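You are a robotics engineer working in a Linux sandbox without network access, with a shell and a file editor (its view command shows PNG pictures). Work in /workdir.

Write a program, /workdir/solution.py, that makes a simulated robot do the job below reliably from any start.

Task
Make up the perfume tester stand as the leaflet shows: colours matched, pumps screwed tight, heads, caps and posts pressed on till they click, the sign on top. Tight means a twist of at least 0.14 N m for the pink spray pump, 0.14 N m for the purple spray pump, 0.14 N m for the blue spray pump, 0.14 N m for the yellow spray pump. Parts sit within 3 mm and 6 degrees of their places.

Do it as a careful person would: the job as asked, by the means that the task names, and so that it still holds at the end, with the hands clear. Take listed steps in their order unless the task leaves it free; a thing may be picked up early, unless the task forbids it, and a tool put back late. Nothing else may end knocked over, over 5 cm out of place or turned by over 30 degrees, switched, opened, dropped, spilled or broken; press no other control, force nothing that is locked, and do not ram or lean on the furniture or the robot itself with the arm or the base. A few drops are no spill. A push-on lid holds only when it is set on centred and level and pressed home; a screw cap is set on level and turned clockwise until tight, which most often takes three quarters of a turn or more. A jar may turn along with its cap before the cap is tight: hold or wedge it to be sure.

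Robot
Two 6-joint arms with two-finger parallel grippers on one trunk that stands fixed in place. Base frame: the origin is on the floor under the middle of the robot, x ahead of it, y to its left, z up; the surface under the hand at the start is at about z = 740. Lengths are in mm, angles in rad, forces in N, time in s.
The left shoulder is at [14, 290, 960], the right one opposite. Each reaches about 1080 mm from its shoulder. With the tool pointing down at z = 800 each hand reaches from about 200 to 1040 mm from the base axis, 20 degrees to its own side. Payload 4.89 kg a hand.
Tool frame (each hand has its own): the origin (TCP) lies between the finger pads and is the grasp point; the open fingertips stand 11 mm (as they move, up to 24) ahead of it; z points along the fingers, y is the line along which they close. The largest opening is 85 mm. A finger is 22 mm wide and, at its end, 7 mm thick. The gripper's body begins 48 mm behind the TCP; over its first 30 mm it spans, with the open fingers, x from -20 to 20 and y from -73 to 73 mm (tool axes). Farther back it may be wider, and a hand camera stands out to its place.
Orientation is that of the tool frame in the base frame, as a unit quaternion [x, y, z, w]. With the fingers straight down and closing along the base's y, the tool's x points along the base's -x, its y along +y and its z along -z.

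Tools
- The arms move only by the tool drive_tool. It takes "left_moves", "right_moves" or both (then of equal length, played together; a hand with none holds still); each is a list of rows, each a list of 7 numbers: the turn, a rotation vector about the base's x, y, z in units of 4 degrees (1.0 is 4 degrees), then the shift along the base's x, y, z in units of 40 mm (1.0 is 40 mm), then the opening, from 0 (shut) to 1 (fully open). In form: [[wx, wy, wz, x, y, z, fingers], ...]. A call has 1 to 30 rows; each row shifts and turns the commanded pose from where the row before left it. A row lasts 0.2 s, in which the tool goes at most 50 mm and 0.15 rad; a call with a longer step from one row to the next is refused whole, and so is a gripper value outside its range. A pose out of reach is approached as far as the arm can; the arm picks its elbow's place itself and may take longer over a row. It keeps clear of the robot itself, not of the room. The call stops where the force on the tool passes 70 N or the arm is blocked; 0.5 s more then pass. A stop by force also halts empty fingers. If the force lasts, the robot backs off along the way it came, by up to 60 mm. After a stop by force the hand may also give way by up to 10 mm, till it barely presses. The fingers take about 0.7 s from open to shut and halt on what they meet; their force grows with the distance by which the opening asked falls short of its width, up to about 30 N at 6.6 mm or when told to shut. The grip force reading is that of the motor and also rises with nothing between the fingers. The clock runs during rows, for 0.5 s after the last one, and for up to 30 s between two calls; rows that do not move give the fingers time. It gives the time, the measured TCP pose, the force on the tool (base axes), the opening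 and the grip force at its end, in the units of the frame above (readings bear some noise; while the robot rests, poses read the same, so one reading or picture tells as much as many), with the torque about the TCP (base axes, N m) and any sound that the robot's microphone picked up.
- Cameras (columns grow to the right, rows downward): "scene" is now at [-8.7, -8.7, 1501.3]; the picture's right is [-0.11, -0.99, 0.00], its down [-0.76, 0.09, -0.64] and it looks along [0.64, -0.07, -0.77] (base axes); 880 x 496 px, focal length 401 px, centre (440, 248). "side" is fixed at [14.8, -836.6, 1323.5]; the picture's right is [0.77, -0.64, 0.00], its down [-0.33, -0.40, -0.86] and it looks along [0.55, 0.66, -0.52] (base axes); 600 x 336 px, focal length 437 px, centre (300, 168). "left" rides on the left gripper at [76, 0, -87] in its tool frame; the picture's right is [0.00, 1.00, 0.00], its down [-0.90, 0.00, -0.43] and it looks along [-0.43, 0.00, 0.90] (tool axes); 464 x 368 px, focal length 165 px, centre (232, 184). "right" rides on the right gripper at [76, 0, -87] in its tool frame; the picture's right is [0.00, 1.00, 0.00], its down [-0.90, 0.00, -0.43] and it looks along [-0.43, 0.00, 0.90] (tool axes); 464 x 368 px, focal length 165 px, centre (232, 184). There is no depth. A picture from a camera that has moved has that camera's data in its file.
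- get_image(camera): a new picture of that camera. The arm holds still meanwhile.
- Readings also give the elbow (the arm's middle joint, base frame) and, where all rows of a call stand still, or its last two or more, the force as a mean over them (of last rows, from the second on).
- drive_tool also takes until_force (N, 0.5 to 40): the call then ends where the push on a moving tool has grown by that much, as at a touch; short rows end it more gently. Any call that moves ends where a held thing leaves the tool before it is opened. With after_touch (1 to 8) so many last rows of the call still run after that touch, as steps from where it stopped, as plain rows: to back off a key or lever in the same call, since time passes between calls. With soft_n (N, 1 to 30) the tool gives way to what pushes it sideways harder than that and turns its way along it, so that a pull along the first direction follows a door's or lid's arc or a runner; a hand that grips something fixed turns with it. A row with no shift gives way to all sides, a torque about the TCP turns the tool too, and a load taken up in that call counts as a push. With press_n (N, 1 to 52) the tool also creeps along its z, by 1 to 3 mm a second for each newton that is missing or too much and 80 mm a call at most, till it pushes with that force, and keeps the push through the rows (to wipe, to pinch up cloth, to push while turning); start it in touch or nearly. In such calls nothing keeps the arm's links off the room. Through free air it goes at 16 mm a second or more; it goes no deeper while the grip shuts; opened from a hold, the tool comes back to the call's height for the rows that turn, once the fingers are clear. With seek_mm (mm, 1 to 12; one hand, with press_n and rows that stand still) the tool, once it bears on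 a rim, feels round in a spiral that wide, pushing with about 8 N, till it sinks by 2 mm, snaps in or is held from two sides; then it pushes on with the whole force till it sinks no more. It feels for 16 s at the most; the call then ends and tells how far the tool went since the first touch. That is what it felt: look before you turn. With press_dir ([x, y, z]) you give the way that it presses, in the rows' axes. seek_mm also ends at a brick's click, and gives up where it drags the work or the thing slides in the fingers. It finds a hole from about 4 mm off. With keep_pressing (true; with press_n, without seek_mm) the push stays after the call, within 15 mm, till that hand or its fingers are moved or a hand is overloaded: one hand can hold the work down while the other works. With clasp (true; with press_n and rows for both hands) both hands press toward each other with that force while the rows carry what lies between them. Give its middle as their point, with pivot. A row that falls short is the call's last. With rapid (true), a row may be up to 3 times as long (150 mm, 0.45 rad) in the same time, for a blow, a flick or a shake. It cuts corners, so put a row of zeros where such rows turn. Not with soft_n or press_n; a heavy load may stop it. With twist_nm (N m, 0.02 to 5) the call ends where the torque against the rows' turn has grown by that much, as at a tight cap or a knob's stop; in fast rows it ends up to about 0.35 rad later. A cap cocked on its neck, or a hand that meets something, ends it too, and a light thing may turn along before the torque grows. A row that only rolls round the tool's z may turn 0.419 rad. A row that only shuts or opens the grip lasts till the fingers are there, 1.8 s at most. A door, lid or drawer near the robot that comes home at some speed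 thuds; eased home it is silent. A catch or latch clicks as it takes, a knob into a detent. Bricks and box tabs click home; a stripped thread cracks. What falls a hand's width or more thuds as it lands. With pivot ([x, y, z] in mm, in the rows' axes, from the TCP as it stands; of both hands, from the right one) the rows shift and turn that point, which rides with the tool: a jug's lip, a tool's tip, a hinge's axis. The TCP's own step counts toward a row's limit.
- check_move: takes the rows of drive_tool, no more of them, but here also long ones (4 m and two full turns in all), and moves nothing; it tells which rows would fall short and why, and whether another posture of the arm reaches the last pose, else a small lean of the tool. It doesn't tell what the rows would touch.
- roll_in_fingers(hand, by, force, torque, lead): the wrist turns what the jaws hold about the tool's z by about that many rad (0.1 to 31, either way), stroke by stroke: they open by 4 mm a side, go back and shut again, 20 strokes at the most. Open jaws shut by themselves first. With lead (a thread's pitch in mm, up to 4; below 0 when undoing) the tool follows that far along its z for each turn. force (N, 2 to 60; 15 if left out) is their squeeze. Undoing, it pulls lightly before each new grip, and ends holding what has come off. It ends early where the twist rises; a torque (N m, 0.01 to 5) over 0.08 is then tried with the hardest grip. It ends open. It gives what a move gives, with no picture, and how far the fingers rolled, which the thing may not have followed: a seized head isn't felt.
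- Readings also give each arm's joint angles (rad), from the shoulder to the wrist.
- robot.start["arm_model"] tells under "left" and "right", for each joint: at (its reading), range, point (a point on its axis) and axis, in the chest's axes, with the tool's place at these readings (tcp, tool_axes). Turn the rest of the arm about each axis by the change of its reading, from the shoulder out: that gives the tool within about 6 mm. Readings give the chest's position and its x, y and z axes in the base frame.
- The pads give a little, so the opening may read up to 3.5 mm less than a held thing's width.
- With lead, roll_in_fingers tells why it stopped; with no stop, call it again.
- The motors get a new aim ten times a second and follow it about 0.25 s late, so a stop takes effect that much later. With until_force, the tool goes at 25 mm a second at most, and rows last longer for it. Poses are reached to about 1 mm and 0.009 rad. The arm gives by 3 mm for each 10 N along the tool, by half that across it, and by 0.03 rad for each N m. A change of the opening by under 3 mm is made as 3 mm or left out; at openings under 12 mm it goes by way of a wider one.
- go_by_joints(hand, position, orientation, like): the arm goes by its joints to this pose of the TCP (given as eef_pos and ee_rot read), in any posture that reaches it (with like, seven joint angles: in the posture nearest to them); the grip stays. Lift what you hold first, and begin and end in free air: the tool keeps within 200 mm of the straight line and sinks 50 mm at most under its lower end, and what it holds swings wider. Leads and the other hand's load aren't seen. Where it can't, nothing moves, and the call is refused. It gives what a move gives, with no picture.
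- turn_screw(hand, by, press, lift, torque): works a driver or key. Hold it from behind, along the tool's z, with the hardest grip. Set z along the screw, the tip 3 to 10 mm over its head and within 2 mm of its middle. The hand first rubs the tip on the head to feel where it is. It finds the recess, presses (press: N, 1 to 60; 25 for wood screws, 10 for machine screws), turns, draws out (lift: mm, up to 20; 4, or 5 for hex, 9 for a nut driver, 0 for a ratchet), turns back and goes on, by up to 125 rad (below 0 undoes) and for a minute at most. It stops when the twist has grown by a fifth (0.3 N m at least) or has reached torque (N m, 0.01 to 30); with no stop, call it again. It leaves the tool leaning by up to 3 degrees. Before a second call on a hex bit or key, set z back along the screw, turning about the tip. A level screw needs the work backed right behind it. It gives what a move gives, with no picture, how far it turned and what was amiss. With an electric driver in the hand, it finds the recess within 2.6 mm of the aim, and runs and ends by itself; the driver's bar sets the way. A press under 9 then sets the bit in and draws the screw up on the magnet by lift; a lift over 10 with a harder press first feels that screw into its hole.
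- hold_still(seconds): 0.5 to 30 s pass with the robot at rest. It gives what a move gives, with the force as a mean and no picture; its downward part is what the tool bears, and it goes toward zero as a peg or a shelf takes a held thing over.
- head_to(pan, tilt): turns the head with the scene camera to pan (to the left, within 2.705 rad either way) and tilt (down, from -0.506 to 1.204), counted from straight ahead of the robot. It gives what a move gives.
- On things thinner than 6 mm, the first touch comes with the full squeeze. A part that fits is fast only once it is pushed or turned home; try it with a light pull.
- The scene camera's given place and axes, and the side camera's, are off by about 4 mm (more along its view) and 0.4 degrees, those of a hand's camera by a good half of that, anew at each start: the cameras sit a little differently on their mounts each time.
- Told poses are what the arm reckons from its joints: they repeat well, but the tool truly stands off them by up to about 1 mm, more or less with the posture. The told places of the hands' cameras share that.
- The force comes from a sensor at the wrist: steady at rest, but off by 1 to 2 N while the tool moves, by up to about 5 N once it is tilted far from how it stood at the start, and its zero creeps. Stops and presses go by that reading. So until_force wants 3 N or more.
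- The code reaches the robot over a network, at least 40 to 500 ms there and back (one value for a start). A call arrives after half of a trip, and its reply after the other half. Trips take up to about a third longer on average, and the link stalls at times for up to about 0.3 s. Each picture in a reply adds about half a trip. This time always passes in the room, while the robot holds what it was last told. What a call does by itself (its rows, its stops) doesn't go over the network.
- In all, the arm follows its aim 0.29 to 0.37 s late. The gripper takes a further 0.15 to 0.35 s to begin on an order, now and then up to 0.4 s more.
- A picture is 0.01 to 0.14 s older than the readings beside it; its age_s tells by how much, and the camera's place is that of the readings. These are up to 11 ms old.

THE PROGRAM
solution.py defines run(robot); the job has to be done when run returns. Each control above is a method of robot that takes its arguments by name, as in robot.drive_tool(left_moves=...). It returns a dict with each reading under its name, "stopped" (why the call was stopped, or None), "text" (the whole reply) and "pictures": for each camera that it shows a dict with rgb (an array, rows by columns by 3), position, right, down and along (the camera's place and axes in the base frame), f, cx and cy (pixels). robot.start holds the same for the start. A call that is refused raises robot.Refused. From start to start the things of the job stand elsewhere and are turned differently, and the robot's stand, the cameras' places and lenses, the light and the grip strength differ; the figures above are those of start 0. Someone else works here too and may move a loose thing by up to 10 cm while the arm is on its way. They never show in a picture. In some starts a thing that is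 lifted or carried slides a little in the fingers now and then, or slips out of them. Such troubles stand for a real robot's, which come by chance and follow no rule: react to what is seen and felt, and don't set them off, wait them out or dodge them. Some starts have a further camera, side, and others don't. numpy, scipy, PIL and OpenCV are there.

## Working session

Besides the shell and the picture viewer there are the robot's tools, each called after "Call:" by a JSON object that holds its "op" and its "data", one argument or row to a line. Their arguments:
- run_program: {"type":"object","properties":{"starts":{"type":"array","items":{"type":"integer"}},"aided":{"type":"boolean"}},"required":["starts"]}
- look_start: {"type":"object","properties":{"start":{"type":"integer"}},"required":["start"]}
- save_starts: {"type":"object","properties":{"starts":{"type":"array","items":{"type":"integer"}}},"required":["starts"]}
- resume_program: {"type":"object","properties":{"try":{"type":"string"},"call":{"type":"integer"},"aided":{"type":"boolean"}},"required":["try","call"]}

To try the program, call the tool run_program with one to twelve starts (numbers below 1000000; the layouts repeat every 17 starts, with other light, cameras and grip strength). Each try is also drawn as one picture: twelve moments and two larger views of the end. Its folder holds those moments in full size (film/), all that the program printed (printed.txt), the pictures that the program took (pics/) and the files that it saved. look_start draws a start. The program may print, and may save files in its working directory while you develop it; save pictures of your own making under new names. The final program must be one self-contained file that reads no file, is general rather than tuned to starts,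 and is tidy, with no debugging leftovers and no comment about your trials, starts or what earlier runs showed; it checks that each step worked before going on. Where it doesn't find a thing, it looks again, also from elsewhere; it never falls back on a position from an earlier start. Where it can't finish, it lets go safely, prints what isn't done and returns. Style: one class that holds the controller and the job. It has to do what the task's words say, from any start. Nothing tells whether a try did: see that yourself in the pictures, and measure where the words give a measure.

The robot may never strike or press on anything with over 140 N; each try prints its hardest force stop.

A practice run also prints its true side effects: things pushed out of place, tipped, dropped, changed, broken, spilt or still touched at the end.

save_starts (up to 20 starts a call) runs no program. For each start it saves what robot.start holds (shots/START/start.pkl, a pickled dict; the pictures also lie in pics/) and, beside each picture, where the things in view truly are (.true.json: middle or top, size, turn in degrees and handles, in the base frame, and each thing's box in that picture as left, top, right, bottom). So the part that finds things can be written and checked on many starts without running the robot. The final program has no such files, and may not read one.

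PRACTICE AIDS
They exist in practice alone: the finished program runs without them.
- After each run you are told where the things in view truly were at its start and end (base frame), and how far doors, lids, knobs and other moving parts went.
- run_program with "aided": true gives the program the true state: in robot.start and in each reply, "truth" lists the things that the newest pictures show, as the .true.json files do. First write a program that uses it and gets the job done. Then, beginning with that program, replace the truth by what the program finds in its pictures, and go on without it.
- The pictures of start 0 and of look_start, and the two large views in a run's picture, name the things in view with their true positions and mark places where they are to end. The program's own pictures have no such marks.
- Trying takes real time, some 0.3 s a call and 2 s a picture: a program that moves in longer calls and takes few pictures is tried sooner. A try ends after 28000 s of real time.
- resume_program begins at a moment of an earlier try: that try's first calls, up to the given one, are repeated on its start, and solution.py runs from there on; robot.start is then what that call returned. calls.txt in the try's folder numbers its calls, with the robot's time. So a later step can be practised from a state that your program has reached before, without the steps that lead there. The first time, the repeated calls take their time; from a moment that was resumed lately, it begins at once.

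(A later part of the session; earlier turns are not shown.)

Call:
{"op": "run_program", "data": {
  "starts": [200,201,202,203,204,205,206,207,208,209,210,211]
}}

```text
start 200: the program ran to its end; ended at 2029 s after 706 calls; force stops 0; side effects: none; picture: runs/026_start200/film.png
truly, at the start (base frame, mm): tester stand middle [435.0, -109.0, 755.0], turned -90.0 degrees; pink perfume bottle middle [564.0, 24.0, 782.0], turned 86.0 degrees; purple perfume bottle middle [402.0, 120.0, 782.0], turned -159.0 degrees; blue perfume bottle middle [683.0, 214.0, 782.0], turned 92.0 degrees; yellow perfume bottle middle [734.0, 300.0, 782.0], turned -41.0 degrees; scent sign middle [723.0, -1.0, 765.0], turned 78.0 degrees; pink spray pump middle [580.0, -109.0, 755.0], turned 107.0 degrees; pink spray head middle [639.0, -163.0, 748.0], turned -57.0 degrees; pink dust cap middle [397.0, -363.0, 756.0], turned -121.0 degrees; purple spray pump middle [863.0, -423.0, 755.0], turned 97.0 degrees; purple spray head middle [838.0, -332.0, 748.0], turned -127.0 degrees; purple dust cap middle [597.0, -299.0, 756.0], turned -87.0 degrees; blue spray pump middle [757.0, -460.0, 755.0], turned -21.0 degrees; blue spray head middle [563.0, -183.0, 748.0], turned 161.0 degrees; blue dust cap middle [501.0, -396.0, 756.0], turned -5.0 degrees; yellow spray pump middle [763.0, -195.0, 755.0], turned -12.0 degrees
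truly, at the end (base frame, mm): tester stand middle [436.0, -109.0, 755.0], turned -90.0 degrees; pink perfume bottle middle [412.0, -4.0, 790.0], turned 1.0 degrees; purple perfume bottle middle [413.0, -73.0, 790.0], turned 180.0 degrees; blue perfume bottle middle [412.0, -143.0, 790.0], turned -90.0 degrees; yellow perfume bottle middle [411.0, -214.0, 790.0], turned -180.0 degrees; scent sign middle [484.0, -110.0, 910.0], turned 90.0 degrees; pink spray pump middle [412.0, -4.0, 809.0], turned 1.0 degrees; pink spray head middle [412.0, -4.0, 856.0], turned -88.0 degrees; pink dust cap middle [412.0, -4.0, 855.0], turned -127.0 degrees; purple spray pump middle [413.0, -73.0, 809.0], turned -15.0 degrees; purple spray head middle [413.0, -73.0, 856.0], turned 177.0 degrees; purple dust cap middle [413.0, -73.0, 855.0], turned -109.0 degrees; blue spray pump middle [412.0, -143.0, 809.0], turned -113.0 degrees; blue spray head middle [412.0, -143.0, 856.0], turned -118.0 degrees; blue dust cap middle [412.0, -143.0, 855.0], turned 46.0 degrees; yellow spray pump middle [411.0, -214.0, 809.0], turned -74.0 degrees
purple pump: it isn't fast yet
purple pump: it isn't fast yet
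purple cap: stopped in row 9 (right hand): the held thing left the tool; the commanded pose is now the measured one
purple cap: it doesn't go in
purple cap: it doesn't go in
purple cap: it is the other way round
The stand is made up.

start 201: the program ran to its end; ended at 1419 s after 567 calls; force stops 0; side effects: none; picture: runs/026_start201/film.png
truly, at the start (base frame, mm): tester stand middle [615.0, -104.0, 755.0], turned -5.0 degrees; pink perfume bottle middle [593.0, 135.0, 782.0], turned -112.0 degrees; purple perfume bottle middle [624.0, 243.0, 782.0], turned 1.0 degrees; blue perfume bottle middle [790.0, 60.0, 782.0], turned 82.0 degrees; yellow perfume bottle middle [514.0, 32.0, 782.0], turned 140.0 degrees; scent sign middle [850.0, 65.0, 765.0], turned 87.0 degrees; pink spray pump middle [849.0, -238.0, 755.0], turned -82.0 degrees; pink spray head middle [565.0, -228.0, 748.0], turned 12.0 degrees; pink dust cap middle [702.0, -239.0, 756.0], turned 96.0 degrees; purple spray pump middle [794.0, -142.0, 755.0], turned 58.0 degrees; purple spray head middle [678.0, -398.0, 748.0], turned 146.0 degrees; purple dust cap middle [895.0, -455.0, 756.0], turned -119.0 degrees; blue spray pump middle [527.0, -387.0, 755.0], turned -48.0 degrees; blue spray head middle [946.0, -340.0, 748.0], turned 37.0 degrees; blue dust cap middle [651.0, -247.0, 756.0], turned -66.0 degrees; yellow spray pump middle [543.0, -488.0, 755.0], turned 17.0 degrees
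truly, at the end (base frame, mm): tester stand middle [615.0, -104.0, 755.0], turned -5.0 degrees; pink perfume bottle middle [508.0, -119.0, 790.0], turned 176.0 degrees; purple perfume bottle middle [579.0, -125.0, 790.0], turned -4.0 degrees; blue perfume bottle middle [648.0, -130.0, 790.0], turned 86.0 degrees; yellow perfume bottle middle [717.0, -136.0, 790.0], turned 175.0 degrees; scent sign middle [618.0, -56.0, 910.0], turned 175.0 degrees; pink spray pump middle [508.0, -119.0, 809.0], turned 131.0 degrees; pink spray head middle [508.0, -119.0, 856.0], turned -100.0 degrees; pink dust cap middle [508.0, -119.0, 855.0], turned -154.0 degrees; purple spray pump middle [579.0, -125.0, 809.0], turned 88.0 degrees; purple spray head middle [579.0, -125.0, 857.0], turned 82.0 degrees; purple dust cap middle [579.0, -125.0, 855.0], turned 4.0 degrees; blue spray pump middle [648.0, -130.0, 809.0], turned -149.0 degrees; blue spray head middle [648.0, -130.0, 856.0], turned -116.0 degrees; blue dust cap middle [648.0, -130.0, 855.0], turned 30.0 degrees; yellow spray pump middle [717.0, -136.0, 809.0], turned -151.0 degrees
The stand is made up.

start 202: the program ran to its end; ended at 1539 s after 582 calls; force stops 0; side effects: none; picture: runs/026_start202/film.png
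truly, at the start (base frame, mm): tester stand middle [537.0, -47.0, 755.0], turned -138.0 degrees; pink perfume bottle middle [496.0, 140.0, 782.0], turned 122.0 degrees; purple perfume bottle middle [569.0, 207.0, 782.0], turned -15.0 degrees; blue perfume bottle middle [405.0, 232.0, 782.0], turned 93.0 degrees; yellow perfume bottle middle [646.0, 404.0, 782.0], turned 141.0 degrees; scent sign middle [751.0, 38.0, 765.0], turned 103.0 degrees; pink spray pump middle [618.0, -313.0, 755.0], turned 115.0 degrees; pink spray head middle [423.0, -284.0, 748.0], turned 137.0 degrees; pink dust cap middle [594.0, -401.0, 756.0], turned -81.0 degrees; purple spray pump middle [498.0, -360.0, 755.0], turned 136.0 degrees; purple spray head middle [411.0, -490.0, 748.0], turned -42.0 degrees; purple dust cap middle [550.0, -474.0, 756.0], turned -2.0 degrees; blue spray pump middle [827.0, -443.0, 755.0], turned -146.0 degrees; blue spray head middle [402.0, -325.0, 748.0], turned -66.0 degrees; blue dust cap middle [517.0, -252.0, 756.0], turned -63.0 degrees; yellow spray pump middle [744.0, -328.0, 755.0], turned 175.0 degrees
truly, at the end (base frame, mm): tester stand middle [537.0, -47.0, 755.0], turned -138.0 degrees; pink perfume bottle middle [599.0, 41.0, 790.0], turned 43.0 degrees; purple perfume bottle middle [547.0, -6.0, 790.0], turned 42.0 degrees; blue perfume bottle middle [495.0, -52.0, 790.0], turned 43.0 degrees; yellow perfume bottle middle [443.0, -98.0, 790.0], turned 41.0 degrees; scent sign middle [569.0, -82.0, 910.0], turned 42.0 degrees; pink spray pump middle [599.0, 41.0, 809.0], turned -30.0 degrees; pink spray head middle [599.0, 41.0, 856.0], turned -24.0 degrees; pink dust cap middle [599.0, 41.0, 855.0], turned -101.0 degrees; purple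 spray pump middle [547.0, -6.0, 809.0], turned -44.0 degrees; purple spray head middle [547.0, -6.0, 856.0], turned 116.0 degrees; purple dust cap middle [547.0, -6.0, 855.0], turned -77.0 degrees; blue spray pump middle [495.0, -52.0, 809.0], turned -164.0 degrees; blue spray head middle [495.0, -52.0, 856.0], turned 109.0 degrees; blue dust cap middle [495.0, -52.0, 855.0], turned -167.0 degrees; yellow spray pump middle [443.0, -98.0, 809.0], turned 167.0 degrees
pink pump: something is in the way
The stand is made up.

start 203: the program ran to its end; ended at 1701 s after 636 calls; force stops 0; side effects: none; picture: runs/026_start203/film.png
truly, at the start (base frame, mm): tester stand middle [678.0, 11.0, 755.0], turned 176.0 degrees; pink perfume bottle middle [567.0, 391.0, 782.0], turned -90.0 degrees; purple perfume bottle middle [925.0, 137.0, 782.0], turned -112.0 degrees; blue perfume bottle middle [703.0, 500.0, 782.0], turned -144.0 degrees; yellow perfume bottle middle [640.0, 325.0, 782.0], turned -32.0 degrees; scent sign middle [872.0, -26.0, 765.0], turned 92.0 degrees; pink spray pump middle [927.0, -371.0, 755.0], turned 39.0 degrees; pink spray head middle [635.0, -424.0, 748.0], turned 137.0 degrees; pink dust cap middle [840.0, -460.0, 756.0], turned 152.0 degrees; purple spray pump middle [870.0, -252.0, 755.0], turned -77.0 degrees; purple spray head middle [626.0, -306.0, 748.0], turned -134.0 degrees; purple dust cap middle [925.0, -168.0, 756.0], turned -34.0 degrees; blue spray pump middle [666.0, -221.0, 755.0], turned -100.0 degrees; blue spray head middle [835.0, -506.0, 748.0], turned 133.0 degrees; blue dust cap middle [706.0, -316.0, 756.0], turned 84.0 degrees; yellow spray pump middle [594.0, -218.0, 755.0],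 turned -104.0 degrees
truly, at the end (base frame, mm): tester stand middle [678.0, 11.0, 755.0], turned 176.0 degrees; pink perfume bottle middle [784.0, 28.0, 790.0], turned -4.0 degrees; purple perfume bottle middle [715.0, 33.0, 790.0], turned -94.0 degrees; blue perfume bottle middle [645.0, 38.0, 790.0], turned 87.0 degrees; yellow perfume bottle middle [575.0, 43.0, 790.0], turned -4.0 degrees; scent sign middle [675.0, -37.0, 910.0], turned -4.0 degrees; pink spray pump middle [784.0, 28.0, 809.0], turned 163.0 degrees; pink spray head middle [784.0, 28.0, 856.0], turned 28.0 degrees; pink dust cap middle [784.0, 28.0, 855.0], turned -112.0 degrees; purple spray pump middle [715.0, 33.0, 809.0], turned 109.0 degrees; purple spray head middle [715.0, 33.0, 856.0], turned -37.0 degrees; purple dust cap middle [715.0, 33.0, 855.0], turned 60.0 degrees; blue spray pump middle [645.0, 38.0, 809.0], turned -94.0 degrees; blue spray head middle [645.0, 38.0, 856.0], turned -96.0 degrees; blue dust cap middle [645.0, 38.0, 855.0], turned -166.0 degrees; yellow spray pump middle [575.0, 43.0, 809.0], turned -121.0 degrees
purple head: it has moved
The stand is made up.

start 204: the program ran to its end; ended at 1601 s after 569 calls; force stops 0; side effects: none; picture: runs/026_start204/film.png
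truly, at the start (base frame, mm): tester stand middle [540.0, -130.0, 755.0], turned 104.0 degrees; pink perfume bottle middle [534.0, 92.0, 782.0], turned -8.0 degrees; purple perfume bottle middle [797.0, 362.0, 782.0], turned -41.0 degrees; blue perfume bottle middle [543.0, 329.0, 782.0], turned -146.0 degrees; yellow perfume bottle middle [508.0, 169.0, 782.0], turned 57.0 degrees; scent sign middle [688.0, 145.0, 765.0], turned -179.0 degrees; pink spray pump middle [477.0, -445.0, 755.0], turned 67.0 degrees; pink spray head middle [463.0, -344.0, 748.0], turned 118.0 degrees; pink dust cap middle [786.0, -382.0, 756.0], turned -77.0 degrees; purple spray pump middle [616.0, -464.0, 755.0], turned 93.0 degrees; purple spray head middle [539.0, -323.0, 748.0], turned 175.0 degrees; purple dust cap middle [611.0, -341.0, 756.0], turned 123.0 degrees; blue spray pump middle [833.0, -88.0, 755.0], turned 109.0 degrees; blue dust cap middle [659.0, -605.0, 756.0], turned 32.0 degrees; yellow spray pump middle [726.0, -185.0, 755.0], turned 59.0 degrees; yellow spray head middle [530.0, -578.0, 748.0], turned -155.0 degrees
truly, at the end (base frame, mm): tester stand middle [540.0, -130.0, 755.0], turned 104.0 degrees; pink perfume bottle middle [588.0, -225.0, 790.0], turned 15.0 degrees; purple perfume bottle middle [572.0, -158.0, 790.0], turned -74.0 degrees; blue perfume bottle middle [555.0, -89.0, 790.0], turned -165.0 degrees; yellow perfume bottle middle [537.0, -21.0, 790.0], turned 15.0 degrees; scent sign middle [492.0, -141.0, 910.0], turned 104.0 degrees; pink spray pump middle [588.0, -225.0, 809.0], turned -72.0 degrees; pink spray head middle [589.0, -225.0, 856.0], turned 96.0 degrees; pink dust cap middle [588.0, -225.0, 855.0], turned -28.0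 degrees; purple spray pump middle [572.0, -158.0, 809.0], turned -158.0 degrees; purple dust cap middle [572.0, -158.0, 855.0], turned 87.0 degrees; blue spray pump middle [555.0, -89.0, 809.0], turned -177.0 degrees; blue dust cap middle [555.0, -89.0, 855.0], turned -177.0 degrees; yellow spray pump middle [537.0, -21.0, 809.0], turned -177.0 degrees; yellow spray head middle [537.0, -21.0, 856.0], turned -171.0 degrees; yellow dust cap middle [537.0, -21.0, 855.0], turned 93.0 degrees
purple pump: it has moved
The stand is made up.

start 205: the program ran to its end; ended at 2048 s after 780 calls; force stops 0; side effects: none; picture: runs/026_start205/film.png
truly, at the start (base frame, mm): tester stand middle [621.0, 43.0, 755.0], turned -89.0 degrees; pink perfume bottle middle [746.0, 244.0, 782.0], turned -89.0 degrees; purple perfume bottle middle [475.0, 251.0, 782.0], turned -101.0 degrees; blue perfume bottle middle [557.0, 466.0, 782.0], turned 142.0 degrees; yellow perfume bottle middle [680.0, 490.0, 782.0], turned 73.0 degrees; scent sign middle [760.0, 26.0, 765.0], turned 99.0 degrees; pink spray pump middle [481.0, -172.0, 755.0], turned -32.0 degrees; pink spray head middle [650.0, -191.0, 748.0], turned 75.0 degrees; pink dust cap middle [868.0, -293.0, 756.0], turned 19.0 degrees; purple spray pump middle [711.0, -294.0, 793.0], turned 105.0 degrees; purple spray head middle [494.0, 26.0, 748.0], turned 146.0 degrees; purple dust cap middle [470.0, -299.0, 756.0], turned 163.0 degrees; blue spray pump middle [547.0, -483.0, 755.0], turned -9.0 degrees; blue spray head middle [519.0, -52.0, 748.0], turned -45.0 degrees; blue dust cap middle [587.0, -272.0, 756.0], turned 22.0 degrees; yellow spray pump middle [628.0, -353.0, 755.0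], turned -79.0 degrees
truly, at the end (base frame, mm): tester stand middle [620.0, 43.0, 755.0], turned -90.0 degrees; pink perfume bottle middle [596.0, 149.0, 790.0], turned -90.0 degrees; purple perfume bottle middle [596.0, 79.0, 790.0], turned -179.0 degrees; blue perfume bottle middle [596.0, 9.0, 790.0], turned 90.0 degrees; yellow perfume bottle middle [597.0, -62.0, 790.0], turned 1.0 degrees; scent sign middle [668.0, 43.0, 910.0], turned 90.0 degrees; pink spray pump middle [596.0, 149.0, 809.0], turned -166.0 degrees; pink spray head middle [596.0, 149.0, 856.0], turned 74.0 degrees; pink dust cap middle [596.0, 149.0, 855.0], turned 103.0 degrees; purple spray pump middle [596.0, 79.0, 809.0], turned 147.0 degrees; purple spray head middle [596.0, 79.0, 856.0], turned -127.0 degrees; purple dust cap middle [596.0, 79.0, 855.0], turned -89.0 degrees; blue spray pump middle [596.0, 9.0, 809.0], turned 167.0 degrees; blue spray head middle [596.0, 9.0, 856.0], turned -95.0 degrees; blue dust cap middle [596.0, 9.0, 855.0], turned -32.0 degrees; yellow spray pump middle [597.0, -62.0, 809.0], turned -90.0 degrees
yellow cap: stopped in row 7 (right hand): the held thing left the tool; the commanded pose is now the measured one
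yellow cap: it doesn't go in
yellow cap: it doesn't go in
yellow cap: it is the other way round
yellow cap: stopped in row 9 (right hand): the held thing left the tool; the commanded pose is now the measured one
yellow cap: it is the other way round
yellow cap: stopped in row 24 (right hand): the held thing left the tool; the commanded pose is now the measured one
yellow cap: it is the other way round
yellow cap: stopped in row 18 (right hand): the held thing left the tool; the commanded pose is now the measured one
The stand is made up.

start 206: the program ran to its end; ended at 1743 s after 662 calls; force stops 0; side effects: none; picture: runs/026_start206/film.png
truly, at the start (base frame, mm): tester stand middle [662.0, -50.0, 755.0], turned -90.0 degrees; pink perfume bottle middle [830.0, 130.0, 782.0], turned 81.0 degrees; purple perfume bottle middle [541.0, 197.0, 782.0], turned 79.0 degrees; blue perfume bottle middle [554.0, 118.0, 782.0], turned 37.0 degrees; yellow perfume bottle middle [651.0, 182.0, 782.0], turned 45.0 degrees; scent sign middle [836.0, -51.0, 765.0], turned 127.0 degrees; pink spray pump middle [555.0, -52.0, 754.0], turned -10.0 degrees; pink spray head middle [574.0, -398.0, 748.0], turned -43.0 degrees; pink dust cap middle [542.0, -261.0, 756.0], turned 40.0 degrees; purple spray pump middle [783.0, -225.0, 755.0], turned -45.0 degrees; purple spray head middle [913.0, -276.0, 748.0], turned -179.0 degrees; purple dust cap middle [675.0, -367.0, 756.0], turned -83.0 degrees; blue spray pump middle [539.0, 18.0, 754.0], turned 160.0 degrees; blue spray head middle [608.0, -328.0, 748.0], turned -95.0 degrees; blue dust cap middle [564.0, -489.0, 756.0], turned -98.0 degrees; yellow spray pump middle [676.0, -271.0,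 755.0], turned -62.0 degrees
truly, at the end (base frame, mm): tester stand middle [662.0, -50.0, 755.0], turned -90.0 degrees; pink perfume bottle middle [638.0, 55.0, 790.0], turned 2.0 degrees; purple perfume bottle middle [638.0, -15.0, 790.0], turned 91.0 degrees; blue perfume bottle middle [638.0, -85.0, 790.0], turned 1.0 degrees; yellow perfume bottle middle [639.0, -154.0, 790.0], turned 0.0 degrees; scent sign middle [711.0, -49.0, 910.0], turned -90.0 degrees; pink spray pump middle [638.0, 55.0, 809.0], turned 115.0 degrees; pink spray head middle [638.0, 55.0, 856.0], turned 20.0 degrees; pink dust cap middle [638.0, 55.0, 855.0], turned 90.0 degrees; purple spray pump middle [638.0, -15.0, 809.0], turned -161.0 degrees; purple spray head middle [638.0, -14.0, 856.0], turned -119.0 degrees; purple dust cap middle [638.0, -15.0, 855.0], turned -107.0 degrees; blue spray pump middle [638.0, -85.0, 809.0], turned -177.0 degrees; blue spray head middle [638.0, -85.0, 856.0], turned 49.0 degrees; blue dust cap middle [638.0, -85.0, 855.0], turned -11.0 degrees; yellow spray pump middle [639.0, -154.0, 809.0], turned 146.0 degrees
The stand is made up.

start 207: the program ran to its end; ended at 2015 s after 750 calls; force stops 0; side effects: none; picture: runs/026_start207/film.png
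truly, at the start (base frame, mm): tester stand middle [661.0, -83.0, 755.0], turned -90.0 degrees; pink perfume bottle middle [948.0, 255.0, 782.0], turned 93.0 degrees; purple perfume bottle middle [578.0, 305.0, 782.0], turned 80.0 degrees; blue perfume bottle middle [550.0, 126.0, 782.0], turned -92.0 degrees; yellow perfume bottle middle [795.0, 360.0, 782.0], turned 124.0 degrees; scent sign middle [847.0, -46.0, 765.0], turned -112.0 degrees; pink spray pump middle [788.0, -580.0, 755.0], turned -69.0 degrees; pink spray head middle [571.0, -491.0, 748.0], turned 90.0 degrees; pink dust cap middle [534.0, -11.0, 756.0], turned -152.0 degrees; purple spray pump middle [699.0, -463.0, 755.0], turned -152.0 degrees; purple spray head middle [594.0, -607.0, 748.0], turned -178.0 degrees; purple dust cap middle [855.0, -428.0, 756.0], turned -174.0 degrees; blue spray pump middle [530.0, -195.0, 755.0], turned -133.0 degrees; blue spray head middle [831.0, -360.0, 748.0], turned 42.0 degrees; blue dust cap middle [697.0, -377.0, 756.0], turned -54.0 degrees; yellow spray pump middle [625.0, -284.0, 755.0], turned -54.0 degrees
truly, at the end (base frame, mm): tester stand middle [661.0, -83.0, 755.0], turned -90.0 degrees; pink perfume bottle middle [636.0, 22.0, 790.0], turned 0.0 degrees; purple perfume bottle middle [637.0, -48.0, 790.0], turned 91.0 degrees; blue perfume bottle middle [637.0, -118.0, 790.0], turned -90.0 degrees; yellow perfume bottle middle [637.0, -188.0, 790.0], turned -179.0 degrees; scent sign middle [710.0, -83.0, 910.0], turned -90.0 degrees; pink spray pump middle [636.0, 22.0, 809.0], turned 158.0 degrees; pink dust cap middle [636.0, 22.0, 855.0], turned 127.0 degrees; purple spray pump middle [637.0, -48.0, 809.0], turned -174.0 degrees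; purple dust cap middle [637.0, -48.0, 855.0], turned 153.0 degrees; blue spray pump middle [637.0, -118.0, 809.0], turned -160.0 degrees; blue dust cap middle [637.0, -118.0, 855.0], turned -72.0 degrees; yellow spray pump middle [637.0, -188.0, 809.0], turned -173.0 degrees; yellow dust cap middle [637.0, -188.0, 855.0], turned 21.0 degrees; brass post middle [709.0, 37.0, 830.0], turned 122.0 degrees; brass post middle [710.0, -203.0, 830.0], turned 94.0 degrees
yellow bottle: stopped in row 8 (left hand): the held thing left the tool; the commanded pose is now the measured one
yellow cap: stopped in row 13 (right hand): the held thing left the tool; the commanded pose is now the measured one
yellow cap: it is the other way round
The stand is made up.

start 208: the program ran to its end; ended at 1611 s after 554 calls; force stops 0; side effects: none; picture: runs/026_start208/film.png
truly, at the start (base frame, mm): tester stand middle [586.0, -85.0, 755.0], turned -92.0 degrees; pink perfume bottle middle [625.0, 151.0, 782.0], turned 34.0 degrees; purple perfume bottle middle [592.0, 456.0, 782.0], turned -78.0 degrees; blue perfume bottle middle [813.0, 222.0, 782.0], turned 64.0 degrees; yellow perfume bottle middle [483.0, 167.0, 782.0], turned 157.0 degrees; scent sign middle [726.0, -89.0, 765.0], turned -109.0 degrees; pink spray pump middle [691.0, -552.0, 755.0], turned 29.0 degrees; pink spray head middle [592.0, -360.0, 748.0], turned 126.0 degrees; pink dust cap middle [503.0, -439.0, 756.0], turned 12.0 degrees; purple spray pump middle [711.0, -482.0, 755.0], turned 14.0 degrees; purple spray head middle [482.0, -79.0, 748.0], turned -138.0 degrees; purple dust cap middle [527.0, -541.0, 756.0], turned -109.0 degrees; blue spray pump middle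 [409.0, -42.0, 755.0], turned 40.0 degrees; blue spray head middle [556.0, -469.0, 748.0], turned 101.0 degrees; blue dust cap middle [464.0, -143.0, 756.0], turned -161.0 degrees; yellow spray pump middle [523.0, -293.0, 755.0], turned 153.0 degrees
truly, at the end (base frame, mm): tester stand middle [586.0, -85.0, 755.0], turned -92.0 degrees; pink perfume bottle middle [565.0, 21.0, 790.0], turned -92.0 degrees; purple perfume bottle middle [563.0, -49.0, 790.0], turned -91.0 degrees; blue perfume bottle middle [561.0, -118.0, 790.0], turned -2.0 degrees; yellow perfume bottle middle [557.0, -190.0, 790.0], turned -2.0 degrees; scent sign middle [634.0, -86.0, 910.0], turned -92.0 degrees; pink spray pump middle [565.0, 21.0, 809.0], turned -179.0 degrees; pink spray head middle [565.0, 21.0, 856.0], turned 164.0 degrees; pink dust cap middle [565.0, 21.0, 855.0], turned 127.0 degrees; purple spray pump middle [563.0, -49.0, 809.0], turned 178.0 degrees; purple spray head middle [563.0, -49.0, 856.0], turned -1.0 degrees; purple dust cap middle [563.0, -49.0, 855.0], turned -137.0 degrees; blue spray pump middle [561.0, -118.0, 810.0], turned -53.0 degrees; blue dust cap middle [561.0, -118.0, 856.0], turned -124.0 degrees; yellow spray pump middle [557.0, -190.0, 809.0], turned 165.0 degrees; yellow spray head middle [557.0, -190.0, 856.0], turned 29.0 degrees
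The stand is made up.

start 209: the program ran to its end; ended at 1473 s after 571 calls; force stops 0; side effects: none; picture: runs/026_start209/film.png
truly, at the start (base frame, mm): tester stand middle [583.0, 10.0, 755.0], turned -64.0 degrees; pink perfume bottle middle [775.0, 395.0, 782.0], turned -133.0 degrees; purple perfume bottle middle [581.0, 253.0, 782.0], turned 126.0 degrees; blue perfume bottle middle [495.0, 400.0, 782.0], turned 34.0 degrees; yellow perfume bottle middle [560.0, 538.0, 782.0], turned 85.0 degrees; scent sign middle [784.0, -13.0, 765.0], turned -71.0 degrees; pink spray pump middle [551.0, -369.0, 755.0], turned -111.0 degrees; pink spray head middle [615.0, -414.0, 748.0], turned -6.0 degrees; pink dust cap middle [429.0, -144.0, 756.0], turned 94.0 degrees; purple spray pump middle [487.0, -244.0, 755.0], turned 77.0 degrees; purple spray head middle [648.0, -519.0, 748.0], turned -133.0 degrees; purple dust cap middle [612.0, -307.0, 756.0], turned 85.0 degrees; blue spray pump middle [486.0, -370.0, 755.0], turned -98.0 degrees; blue spray head middle [650.0, -190.0, 748.0], turned -84.0 degrees; blue dust cap middle [555.0, -220.0, 756.0], turned -130.0 degrees; yellow spray pump middle [831.0, -452.0, 755.0], turned -162.0 degrees
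truly, at the end (base frame, mm): tester stand middle [582.0, 10.0, 755.0], turned -64.0 degrees; pink perfume bottle middle [515.0, 93.0, 790.0], turned -154.0 degrees; purple perfume bottle middle [545.0, 30.0, 790.0], turned -154.0 degrees; blue perfume bottle middle [576.0, -32.0, 790.0], turned -64.0 degrees; yellow perfume bottle middle [606.0, -95.0, 790.0], turned 27.0 degrees; scent sign middle [625.0, 30.0, 910.0], turned -64.0 degrees; pink spray pump middle [515.0, 93.0, 809.0], turned -148.0 degrees; pink dust cap middle [515.0, 93.0, 855.0], turned 3.0 degrees; purple spray pump middle [545.0, 30.0, 809.0], turned -149.0 degrees; purple dust cap middle [545.0, 30.0, 855.0], turned 49.0 degrees; blue spray pump middle [576.0, -32.0, 809.0], turned -147.0 degrees; blue dust cap middle [576.0, -32.0, 855.0], turned 0.0 degrees; yellow spray pump middle [606.0, -95.0, 809.0], turned -152.0 degrees; yellow dust cap middle [606.0, -95.0, 855.0], turned -155.0 degrees; brass post middle [678.0, -77.0, 830.0], turned 119.0 degrees; brass post middle [573.0, 139.0, 830.0], turned 57.0 degrees
The stand is made up.

start 210: the program ran to its end; ended at 1641 s after 602 calls; force stops 0; side effects: none; picture: runs/026_start210/film.png
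truly, at the start (base frame, mm): tester stand middle [706.0, -164.0, 755.0], turned -78.0 degrees; pink perfume bottle middle [616.0, 310.0, 782.0], turned -113.0 degrees; purple perfume bottle middle [704.0, 90.0, 782.0], turned 18.0 degrees; blue perfume bottle middle [575.0, -118.0, 782.0], turned -74.0 degrees; yellow perfume bottle middle [534.0, 80.0, 782.0], turned -51.0 degrees; scent sign middle [879.0, 27.0, 765.0], turned -84.0 degrees; pink spray pump middle [556.0, -301.0, 755.0], turned -78.0 degrees; pink spray head middle [600.0, -397.0, 748.0], turned -51.0 degrees; pink dust cap middle [852.0, -220.0, 756.0], turned 40.0 degrees; purple spray pump middle [500.0, -612.0, 755.0], turned -81.0 degrees; purple spray head middle [835.0, -321.0, 748.0], turned -44.0 degrees; purple dust cap middle [830.0, -566.0, 756.0], turned 125.0 degrees; blue spray pump middle [910.0, -581.0, 755.0], turned 148.0 degrees; blue spray head middle [708.0, -583.0, 748.0], turned -179.0 degrees; blue dust cap middle [501.0, -161.0, 756.0], turned -139.0 degrees; yellow spray pump middle [528.0, -411.0, 755.0], turned 34.0 degrees
truly, at the end (base frame, mm): tester stand middle [706.0, -164.0, 755.0], turned -78.0 degrees; pink perfume bottle middle [661.0, -66.0, 790.0], turned -168.0 degrees; purple perfume bottle middle [675.0, -134.0, 790.0], turned 103.0 degrees; blue perfume bottle middle [689.0, -203.0, 790.0], turned 12.0 degrees; yellow perfume bottle middle [703.0, -271.0, 790.0], turned 11.0 degrees; scent sign middle [752.0, -154.0, 910.0], turned 102.0 degrees; pink spray pump middle [661.0, -66.0, 809.0], turned -168.0 degrees; pink spray head middle [661.0, -66.0, 856.0], turned -67.0 degrees; pink dust cap middle [661.0, -66.0, 855.0], turned 5.0 degrees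; purple spray pump middle [675.0, -134.0, 809.0], turned -146.0 degrees; purple spray head middle [675.0, -134.0, 856.0], turned 40.0 degrees; purple dust cap middle [675.0, -134.0, 855.0], turned 64.0 degrees; blue spray pump middle [689.0, -203.0, 809.0], turned -164.0 degrees; blue dust cap middle [689.0, -203.0, 855.0], turned -159.0 degrees; yellow spray pump middle [703.0, -271.0, 809.0], turned -150.0 degrees; yellow spray head middle [703.0, -271.0, 856.0], turned 133.0 degrees
blue bottle: stopped in row 14 (right hand): the held thing left the tool; the commanded pose is now the measured one
blue bottle: it sits askew in the fingers
The stand is made up.

start 211: the program ran to its end; ended at 1646 s after 655 calls; force stops 0; side effects: none; picture: runs/026_start211/film.png
truly, at the start (base frame, mm): tester stand middle [538.0, -38.0, 755.0], turned -87.0 degrees; pink perfume bottle middle [517.0, 325.0, 782.0], turned 91.0 degrees; purple perfume bottle middle [479.0, 158.0, 782.0], turned -66.0 degrees; blue perfume bottle middle [675.0, 2.0, 782.0], turned -144.0 degrees; yellow perfume bottle middle [455.0, 222.0, 782.0], turned 110.0 degrees; scent sign middle [735.0, 198.0, 765.0], turned -87.0 degrees; pink spray pump middle [784.0, -390.0, 755.0], turned 134.0 degrees; pink spray head middle [394.0, -111.0, 748.0], turned 146.0 degrees; pink dust cap middle [472.0, -440.0, 756.0], turned -53.0 degrees; purple spray pump middle [590.0, -588.0, 755.0], turned 6.0 degrees; purple spray head middle [581.0, -366.0, 748.0], turned -58.0 degrees; purple dust cap middle [586.0, -227.0, 756.0], turned -13.0 degrees; blue spray pump middle [482.0, -250.0, 755.0], turned 48.0 degrees; blue spray head middle [587.0, -441.0, 748.0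], turned -91.0 degrees; blue dust cap middle [733.0, -103.0, 756.0], turned -28.0 degrees; yellow spray pump middle [760.0, -259.0, 755.0], turned -136.0 degrees
truly, at the end (base frame, mm): tester stand middle [537.0, -38.0, 755.0], turned -87.0 degrees; pink perfume bottle middle [509.0, 65.0, 790.0], turned 3.0 degrees; purple perfume bottle middle [512.0, -4.0, 790.0], turned -86.0 degrees; blue perfume bottle middle [514.0, -74.0, 790.0], turned -177.0 degrees; yellow perfume bottle middle [517.0, -145.0, 790.0], turned 3.0 degrees; scent sign middle [586.0, -36.0, 910.0], turned 93.0 degrees; pink spray pump middle [509.0, 65.0, 809.0], turned 96.0 degrees; pink spray head middle [509.0, 65.0, 856.0], turned -147.0 degrees; pink dust cap middle [509.0, 65.0, 855.0], turned -164.0 degrees; purple spray pump middle [512.0, -4.0, 809.0], turned -160.0 degrees; purple spray head middle [512.0, -4.0, 856.0], turned -48.0 degrees; purple dust cap middle [512.0, -4.0, 855.0], turned -2.0 degrees; blue spray pump middle [514.0, -74.0, 809.0], turned 119.0 degrees; blue spray head middle [514.0, -74.0, 856.0], turned -96.0 degrees; blue dust cap middle [514.0, -74.0, 855.0], turned -118.0 degrees; yellow spray pump middle [517.0, -145.0, 809.0], turned 149.0 degrees
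blue pump: stopped in row 5 (right hand): the held thing left the tool; the commanded pose is now the measured one
The stand is made up.
```

```bash
cd /workdir; ls runs/026_start208; grep -n "screw \|roll_" runs/026_start208/log.txt | cut -c1-420; echo; grep -n "screw \|roll_\|inspect.*pump" runs/026_start200/log.txt | cut -c1-420
```

```text
calls.txt
film
film.png
log.txt
pics
printed.txt
solution.py
v
299: 387.7 #157  screw blue pump
311: 400.1 #163   > roll_ r 0 {'by': 8, 'force': 30, 'torque': 0.2, 'lead': 3} [560.2, -119.0, 846.9] F [0.0, -0.3, -0.7] Tz 0.01 w 43.2 0.0 ['fingers rolled: 7.994', 'strokes: 4']
312: 432.9 #164   > roll_ r 0 {'by': 8, 'force': 30, 'torque': 0.2, 'lead': 3} [560.8, -118.8, 843.6] F [-0.1, -0.6, -1.0] Tz 0.02 w 42.0 0.1 ['fingers rolled: 7.994', 'strokes: 4']
313: 475.3 #165   > roll_ r 0 {'by': 8, 'force': 30, 'torque': 0.2, 'lead': 3} [560.6, -119.3, 843.5] F [0.0, -0.3, -0.8] Tz 0.01 w 42.0 0.1 ['fingers rolled: 0.209', 'strokes: 2', 'stopped: the twist at the wrist rose to the torque asked for']
365: 555.3 #190  screw pink pump
377: 569.2 #196   > roll_ r 0 {'by': 8, 'force': 30, 'torque': 0.2, 'lead': 3} [564.6, 20.7, 851.5] F [-0.4, -0.4, -0.7] Tz 0.01 w 42.4 0.0 ['fingers rolled: 7.994', 'strokes: 4']
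378: 601.8 #197   > roll_ r 0 {'by': 8, 'force': 30, 'torque': 0.2, 'lead': 3} [565.3, 20.8, 848.6] F [-0.3, -0.5, -0.5] Tz 0.02 w 42.4 0.1 ['fingers rolled: 7.994', 'strokes: 4']
379: 634.8 #198   > roll_ r 0 {'by': 8, 'force': 30, 'torque': 0.2, 'lead': 3} [563.6, 20.9, 847.8] F [-0.1, -0.3, -0.4] Tz 0.01 w 43.2 0.1 ['fingers rolled: 2.897', 'strokes: 3', 'stopped: the twist at the wrist rose to the torque asked for']
425: 716.5 #221  screw yellow pump
437: 730.8 #227   > roll_ r 0 {'by': 8, 'force': 30, 'torque': 0.2, 'lead': 3} [557.3, -188.7, 848.8] F [-0.3, -0.2, -0.3] Tz 0.0 w 42.0 0.0 ['fingers rolled: 7.994', 'strokes: 4']
438: 763.0 #228   > roll_ r 0 {'by': 8, 'force': 30, 'torque': 0.2, 'lead': 3} [557.0, -188.6, 846.8] F [-0.2, -0.3, -0.4] Tz 0.01 w 42.0 0.1 ['fingers rolled: 7.994', 'strokes: 4']
439: 795.3 #229   > roll_ r 0 {'by': 8, 'force': 30, 'torque': 0.2, 'lead': 3} [557.4, -189.0, 845.5] F [-0.2, -0.1, -0.1] Tz 0.0 w 42.0 0.0 ['fingers rolled: 2.635', 'strokes: 3', 'stopped: the twist at the wrist rose to the torque asked for']
491: 882.2 #254  screw purple pump
503: 895.3 #260   > roll_ r 0 {'by': 8, 'force': 30, 'torque': 0.2, 'lead': 3} [561.9, -48.9, 850.2] F [-0.5, 0.1, 0.1] Tz 0.0 w 42.0 0.1 ['fingers rolled: 7.994', 'strokes: 4']
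504: 928.3 #261   > roll_ r 0 {'by': 8, 'force': 30, 'torque': 0.2, 'lead': 3} [562.1, -49.1, 846.5] F [-0.4, -0.2, -0.1] Tz 0.01 w 42.0 0.0 ['fingers rolled: 7.994', 'strokes: 4']
505: 961.0 #262   > roll_ r 0 {'by': 8, 'force': 30, 'torque': 0.2, 'lead': 3} [562.0, -49.0, 845.3] F [-0.5, -0.5, -0.4] Tz 0.0 w 41.6 0.2 ['fingers rolled: 2.723', 'strokes: 3', 'stopped: the twist at the wrist rose to the torque asked for']

304: 413.0 #162  screw purple pump
312: 418.5 #164    inspect purple pump False h 10.50
316: 426.7 #168   > roll_ r 0 {'by': 8, 'force': 30, 'torque': 0.2, 'lead': 3} [411.5, -73.9, 853.7] F [0.6, 0.2, 0.2] Tz -0.02 w 43.9 0.2 ['fingers rolled: 7.994', 'strokes: 4']
317: 458.5 #169   > roll_ r 0 {'by': 8, 'force': 30, 'torque': 0.2, 'lead': 3} [411.1, -74.5, 850.7] F [0.4, -0.3, 0.4] Tz -0.03 w 43.9 0.2 ['fingers rolled: 7.994', 'strokes: 4']
318: 491.0 #170   > roll_ r 0 {'by': 8, 'force': 30, 'torque': 0.2, 'lead': 3} [411.8, -74.4, 850.0] F [0.7, 0.4, 0.2] Tz -0.03 w 43.9 0.0 ['fingers rolled: 2.339', 'strokes: 3', 'stopped: the twist at the wrist rose to the torque asked for']
327: 521.7 #173   inspect purple pump True h 4.41
333: 524.8 #174  screw purple pump
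341: 530.6 #176    inspect purple pump True h 1.90
345: 538.2 #180   > roll_ r 0 {'by': 8, 'force': 30, 'torque': 0.2, 'lead': 3} [412.0, -74.2, 848.0] F [1.4, 0.2, 0.3] Tz -0.01 w 43.9 0.1 ['fingers rolled: 0.105', 'strokes: 2', 'stopped: the twist at the wrist rose to the torque asked for']
354: 555.2 #183   inspect purple pump True h 4.24
360: 558.3 #184  screw purple pump
368: 561.1 #186    inspect purple pump True h 0.38
372: 568.5 #190   > roll_ r 0 {'by': 8, 'force': 30, 'torque': 0.2, 'lead': 3} [412.5, -74.0, 847.0] F [0.9, -0.2, 0.1] Tz -0.03 w 43.6 0.1 ['fingers rolled: 0.017', 'strokes: 2', 'stopped: the twist at the wrist rose to the torque asked for']
381: 584.8 #193   inspect purple pump True h 0.22
424: 635.4 #213  screw pink pump
432: 640.9 #215    inspect pink pump False h 10.50
436: 648.5 #219   > roll_ r 0 {'by': 8, 'force': 30, 'torque': 0.2, 'lead': 3} [412.0, -4.1, 853.8] F [0.6, -0.4, 0.0] Tz -0.01 w 41.9 0.0 ['fingers rolled: 7.994', 'strokes: 4']
437: 679.7 #220   > roll_ r 0 {'by': 8, 'force': 30, 'torque': 0.2, 'lead': 3} [411.9, -4.1, 851.6] F [0.4, -0.4, 0.5] Tz -0.03 w 41.9 0.1 ['fingers rolled: 7.994', 'strokes: 5']
438: 722.1 #221   > roll_ r 0 {'by': 8, 'force': 30, 'torque': 0.2, 'lead': 3} [412.0, -4.5, 850.2] F [0.5, 0.3, 0.0] Tz -0.02 w 41.6 0.0 ['fingers rolled: 2.234', 'strokes: 3', 'stopped: the twist at the wrist rose to the torque asked for']
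447: 744.1 #224   inspect pink pump True h 1.19
487: 802.9 #245  screw yellow pump
495: 808.5 #247    inspect yellow pump True h 11.14
499: 816.5 #251   > roll_ r 0 {'by': 8, 'force': 30, 'torque': 0.2, 'lead': 3} [411.5, -214.3, 853.8] F [0.8, 0.4, 0.1] Tz -0.03 w 43.9 0.1 ['fingers rolled: 7.994', 'strokes: 4']
500: 848.3 #252   > roll_ r 0 {'by': 8, 'force': 30, 'torque': 0.2, 'lead': 3} [410.8, -214.0, 851.1] F [0.4, 0.2, -0.5] Tz -0.02 w 43.9 0.2 ['fingers rolled: 7.994', 'strokes: 4']
501: 880.5 #253   > roll_ r 0 {'by': 8, 'force': 30, 'torque': 0.2, 'lead': 3} [410.9, -214.3, 850.1] F [0.1, -0.3, 0.4] Tz -0.03 w 43.9 0.0 ['fingers rolled: 2.339', 'strokes: 3', 'stopped: the twist at the wrist rose to the torque asked for']
510: 911.1 #256   inspect yellow pump True h -0.23
580:1026.5 #297  screw blue pump
588:1029.9 #299    inspect blue pump True h 6.31
592:1037.4 #303   > roll_ r 0 {'by': 8, 'force': 30, 'torque': 0.2, 'lead': 3} [411.2, -144.4, 850.5] F [0.1, 0.6, -0.3] Tz -0.03 w 41.6 0.1 ['fingers rolled: 7.994', 'strokes: 4']
593:1069.2 #304   > roll_ r 0 {'by': 8, 'force': 30, 'torque': 0.2, 'lead': 3} [410.9, -144.6, 847.6] F [0.0, -0.5, 0.3] Tz -0.04 w 41.6 0.0 ['fingers rolled: 7.994', 'strokes: 4']
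594:1102.1 #305   > roll_ r 0 {'by': 8, 'force': 30, 'torque': 0.2, 'lead': 3} [411.3, -143.2, 846.5] F [0.5, 0.4, -0.5] Tz -0.03 w 41.9 0.0 ['fingers rolled: 2.705', 'strokes: 3', 'stopped: the twist at the wrist rose to the torque asked for']
603:1132.1 #308   inspect blue pump True h 0.02
```

```bash
cd /workdir && grep -n "yellow cap" runs/026_start205/log.txt | grep -v "search\|best_fit\|sight\|measure" | cut -c1-260; grep -n "held thing" runs/026_start205/log.txt | cut -c1-200
```

```text
880:1313.1 #461 advance yellow cap plan(yellow cap right cost=1.5 w=27.4 lean=-0 at=[ 793.5  -189.52  775.35]z[ 0.  0. -1.]y21.1)
881:1313.1 #461  fetch plan(yellow cap right cost=1.5 w=27.4 lean=-0 at=[ 793.5  -189.52  775.35]z[ 0.  0. -1.]y21.1)
904:1338.2 #474  lose yellow cap
908:1341.8 #476 advance yellow cap None
909:1341.8 #476  locate yellow cap
918:1360.7 #484   spot_fallen yellow cap [v119,v120,v121,v122]
933:1386.2 #494    examine yellow cap -> True d[13.74  6.06 13.39] r[-69.9  -84.43 101.79] [ 851.33 -200.15  753.54]z[-0.88 -0.48 -0.  ]y-151.4 1.4s
934:1386.2 #494 advance yellow cap plan(yellow cap right cost=11.5 w=27.4 lean=-75 at=[ 826.87 -213.48  770.93]z[ 0.23  0.12 -0.97]y-151.4)
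935:1386.2 #494  fetch plan(yellow cap right cost=11.5 w=27.4 lean=-75 at=[ 826.87 -213.48  770.93]z[ 0.23  0.12 -0.97]y-151.4)
940:1394.7 #496   check_ends yellow cap right -> True  0.3s
976:1434.4 #515 advance yellow cap None
995:1444.6 #522 advance yellow cap None
1007:1473.9 #530 advance yellow cap plan(yellow cap right cost=11.9 w=27.4 lean=-45 at=[ 521.02 -278.66  766.27]z[ 0.05  0.71 -0.71]y-93.8)
1008:1473.9 #530  fetch plan(yellow cap right cost=11.9 w=27.4 lean=-45 at=[ 521.02 -278.66  766.27]z[ 0.05  0.71 -0.71]y-93.8)
1018:1488.5 #535   check_ends yellow cap right -> False  0.4s
1024:1490.9 #536 advance yellow cap plan(yellow cap right cost=14.7 w=27.4 lean=-45 at=[ 523.67 -238.9   766.27]z[-0.05 -0.71 -0.71]y86.2)
1025:1490.9 #536  fetch plan(yellow cap right cost=14.7 w=27.4 lean=-45 at=[ 523.67 -238.9   766.27]z[-0.05 -0.71 -0.71]y86.2)
1035:1504.1 #541   check_ends yellow cap right -> True  0.4s
1058:1531.0 #554  lose yellow cap
1062:1534.4 #556 advance yellow cap None
1063:1534.4 #556  locate yellow cap
1072:1554.5 #564   spot_fallen yellow cap [v143,v144,v145,v146]
1087:1579.8 #574    examine yellow cap -> True d[  5.59 -13.25  13.39] r[-79.97  66.54  88.81] [ 497.12 -267.55  753.54]z[-0.32  0.95 -0.  ]y108.9 1.2s
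1088:1579.8 #574 advance yellow cap plan(yellow cap right cost=19.0 w=27.4 lean=-45 at=[ 485.51 -233.55  766.27]z[ 0.23 -0.67 -0.71]y108.9)
1089:1579.8 #574  fetch plan(yellow cap right cost=19.0 w=27.4 lean=-45 at=[ 485.51 -233.55  766.27]z[ 0.23 -0.67 -0.71]y108.9)
1099:1596.8 #579   check_ends yellow cap right -> False  0.5s
1105:1599.1 #580 advance yellow cap plan(yellow cap right cost=17.3 w=27.4 lean=-30 at=[ 498.86 -272.64  764.04]z[-0.28  0.82 -0.5 ]y-71.1)
1106:1599.1 #580  fetch plan(yellow cap right cost=17.3 w=27.4 lean=-30 at=[ 498.86 -272.64  764.04]z[-0.28  0.82 -0.5 ]y-71.1)
1116:1612.2 #585   check_ends yellow cap right -> True  0.4s
1140:1644.1 #599  lose yellow cap
1144:1647.5 #601 advance yellow cap None
1145:1647.5 #601  locate yellow cap
1154:1666.9 #609   spot_fallen yellow cap [v158,v159,v160,v161]
1169:1692.2 #619    examine yellow cap -> True d[ 15.32  -6.21 -18.46] r[-25.89  93.26 -64.34] [ 450.96 -211.64  753.54]z[-0.9   0.44  0.  ]y153.8 1.1s
1170:1692.2 #619 advance yellow cap plan(yellow cap right cost=22.9 w=27.4 lean=-45 at=[ 418.6  -195.76  768.39]z[ 0.63 -0.31 -0.71]y153.8)
1171:1692.2 #619  fetch plan(yellow cap right cost=22.9 w=27.4 lean=-45 at=[ 418.6  -195.76  768.39]z[ 0.63 -0.31 -0.71]y153.8)
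1181:1709.0 #624   check_ends yellow cap right -> False  0.4s
1187:1711.5 #625 advance yellow cap plan(yellow cap right cost=18.3 w=27.4 lean=-45 at=[ 454.49 -213.37  766.27]z[-0.63  0.31 -0.71]y-26.2)
1188:1711.5 #625  fetch plan(yellow cap right cost=18.3 w=27.4 lean=-45 at=[ 454.49 -213.37  766.27]z[-0.63  0.31 -0.71]y-26.2)
1198:1724.4 #630   check_ends yellow cap right -> True  0.4s
1221:1752.8 #643  lose yellow cap
1225:1756.3 #645 advance yellow cap None
1226:1756.3 #645  locate yellow cap
1236:1778.3 #654   spot_fallen yellow cap [v173,v174,v175,v176]
1251:1803.5 #664    examine yellow cap -> True d[  0.31 -18.05 -18.46] r[ 88.05  23.78 -28.03] [ 480.35 -248.61  753.54]z[ 0.05  1.   -0.  ]y87.2 1.1s
1252:1803.5 #664 advance yellow cap plan(yellow cap right cost=23.4 w=27.4 lean=-45 at=[ 482.1  -212.72  766.27]z[-0.03 -0.71 -0.71]y87.2)
1253:1803.5 #664  fetch plan(yellow cap right cost=23.4 w=27.4 lean=-45 at=[ 482.1  -212.72  766.27]z[-0.03 -0.71 -0.71]y87.2)
1263:1819.4 #669   check_ends yellow cap right -> True  0.4s
1315:1872.3 #698  inspect yellow cap True h 1.16
899:1333.9 #473   > drive r 30  [804.0, -188.8, 801.6] F [0.2, -0.1, -0.6] Tz -0.03 w 0.0 28.6 ["right joints allow a turn about the tool's z of: [2.793, -3.142]", 'stopped in row 7 (right hand): the 
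900:1336.6 #473  !! insert RuntimeError('stopped in row 7 (right hand): the held thing left the tool; the commanded pose is now the measured one')
901:1336.6 #473 !! advance RuntimeError('stopped in row 7 (right hand): the held thing left the tool; the commanded pose is now the measured one')
1053:1526.4 #553   > drive r 26  [548.1, -161.8, 809.6] F [-0.6, -0.4, -0.7] Tz 0.04 w 0.0 29.1 ["right joints allow a turn about the tool's z of: [3.316, -2.618]", 'stopped in row 9 (right hand): the
1054:1529.3 #553  !! insert RuntimeError('stopped in row 9 (right hand): the held thing left the tool; the commanded pose is now the measured one')
1055:1529.3 #553 !! advance RuntimeError('stopped in row 9 (right hand): the held thing left the tool; the commanded pose is now the measured one')
1135:1636.3 #598   > drive r 30  [572.4, -115.4, 926.6] F [-1.0, -0.8, -0.8] Tz 0.03 w 0.0 29.1 ["right joints allow a turn about the tool's z of: [2.618, -3.491]", 'heard: thud', 'stopped in row 24 (
1136:1642.6 #598  !! insert RuntimeError('stopped in row 24 (right hand): the held thing left the tool; the commanded pose is now the measured one')
1137:1642.6 #598 !! advance RuntimeError('stopped in row 24 (right hand): the held thing left the tool; the commanded pose is now the measured one')
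1216:1746.7 #642   > drive r 30  [554.9, -154.4, 838.7] F [-1.5, -0.7, -0.3] Tz -0.24 w 0.0 29.0 ["right joints allow a turn about the tool's z of: [4.538, -1.396]", 'stopped in row 18 (right hand): t
1217:1751.3 #642  !! insert RuntimeError('stopped in row 18 (right hand): the held thing left the tool; the commanded pose is now the measured one')
1218:1751.3 #642 !! advance RuntimeError('stopped in row 18 (right hand): the held thing left the tool; the commanded pose is now the measured one')
```

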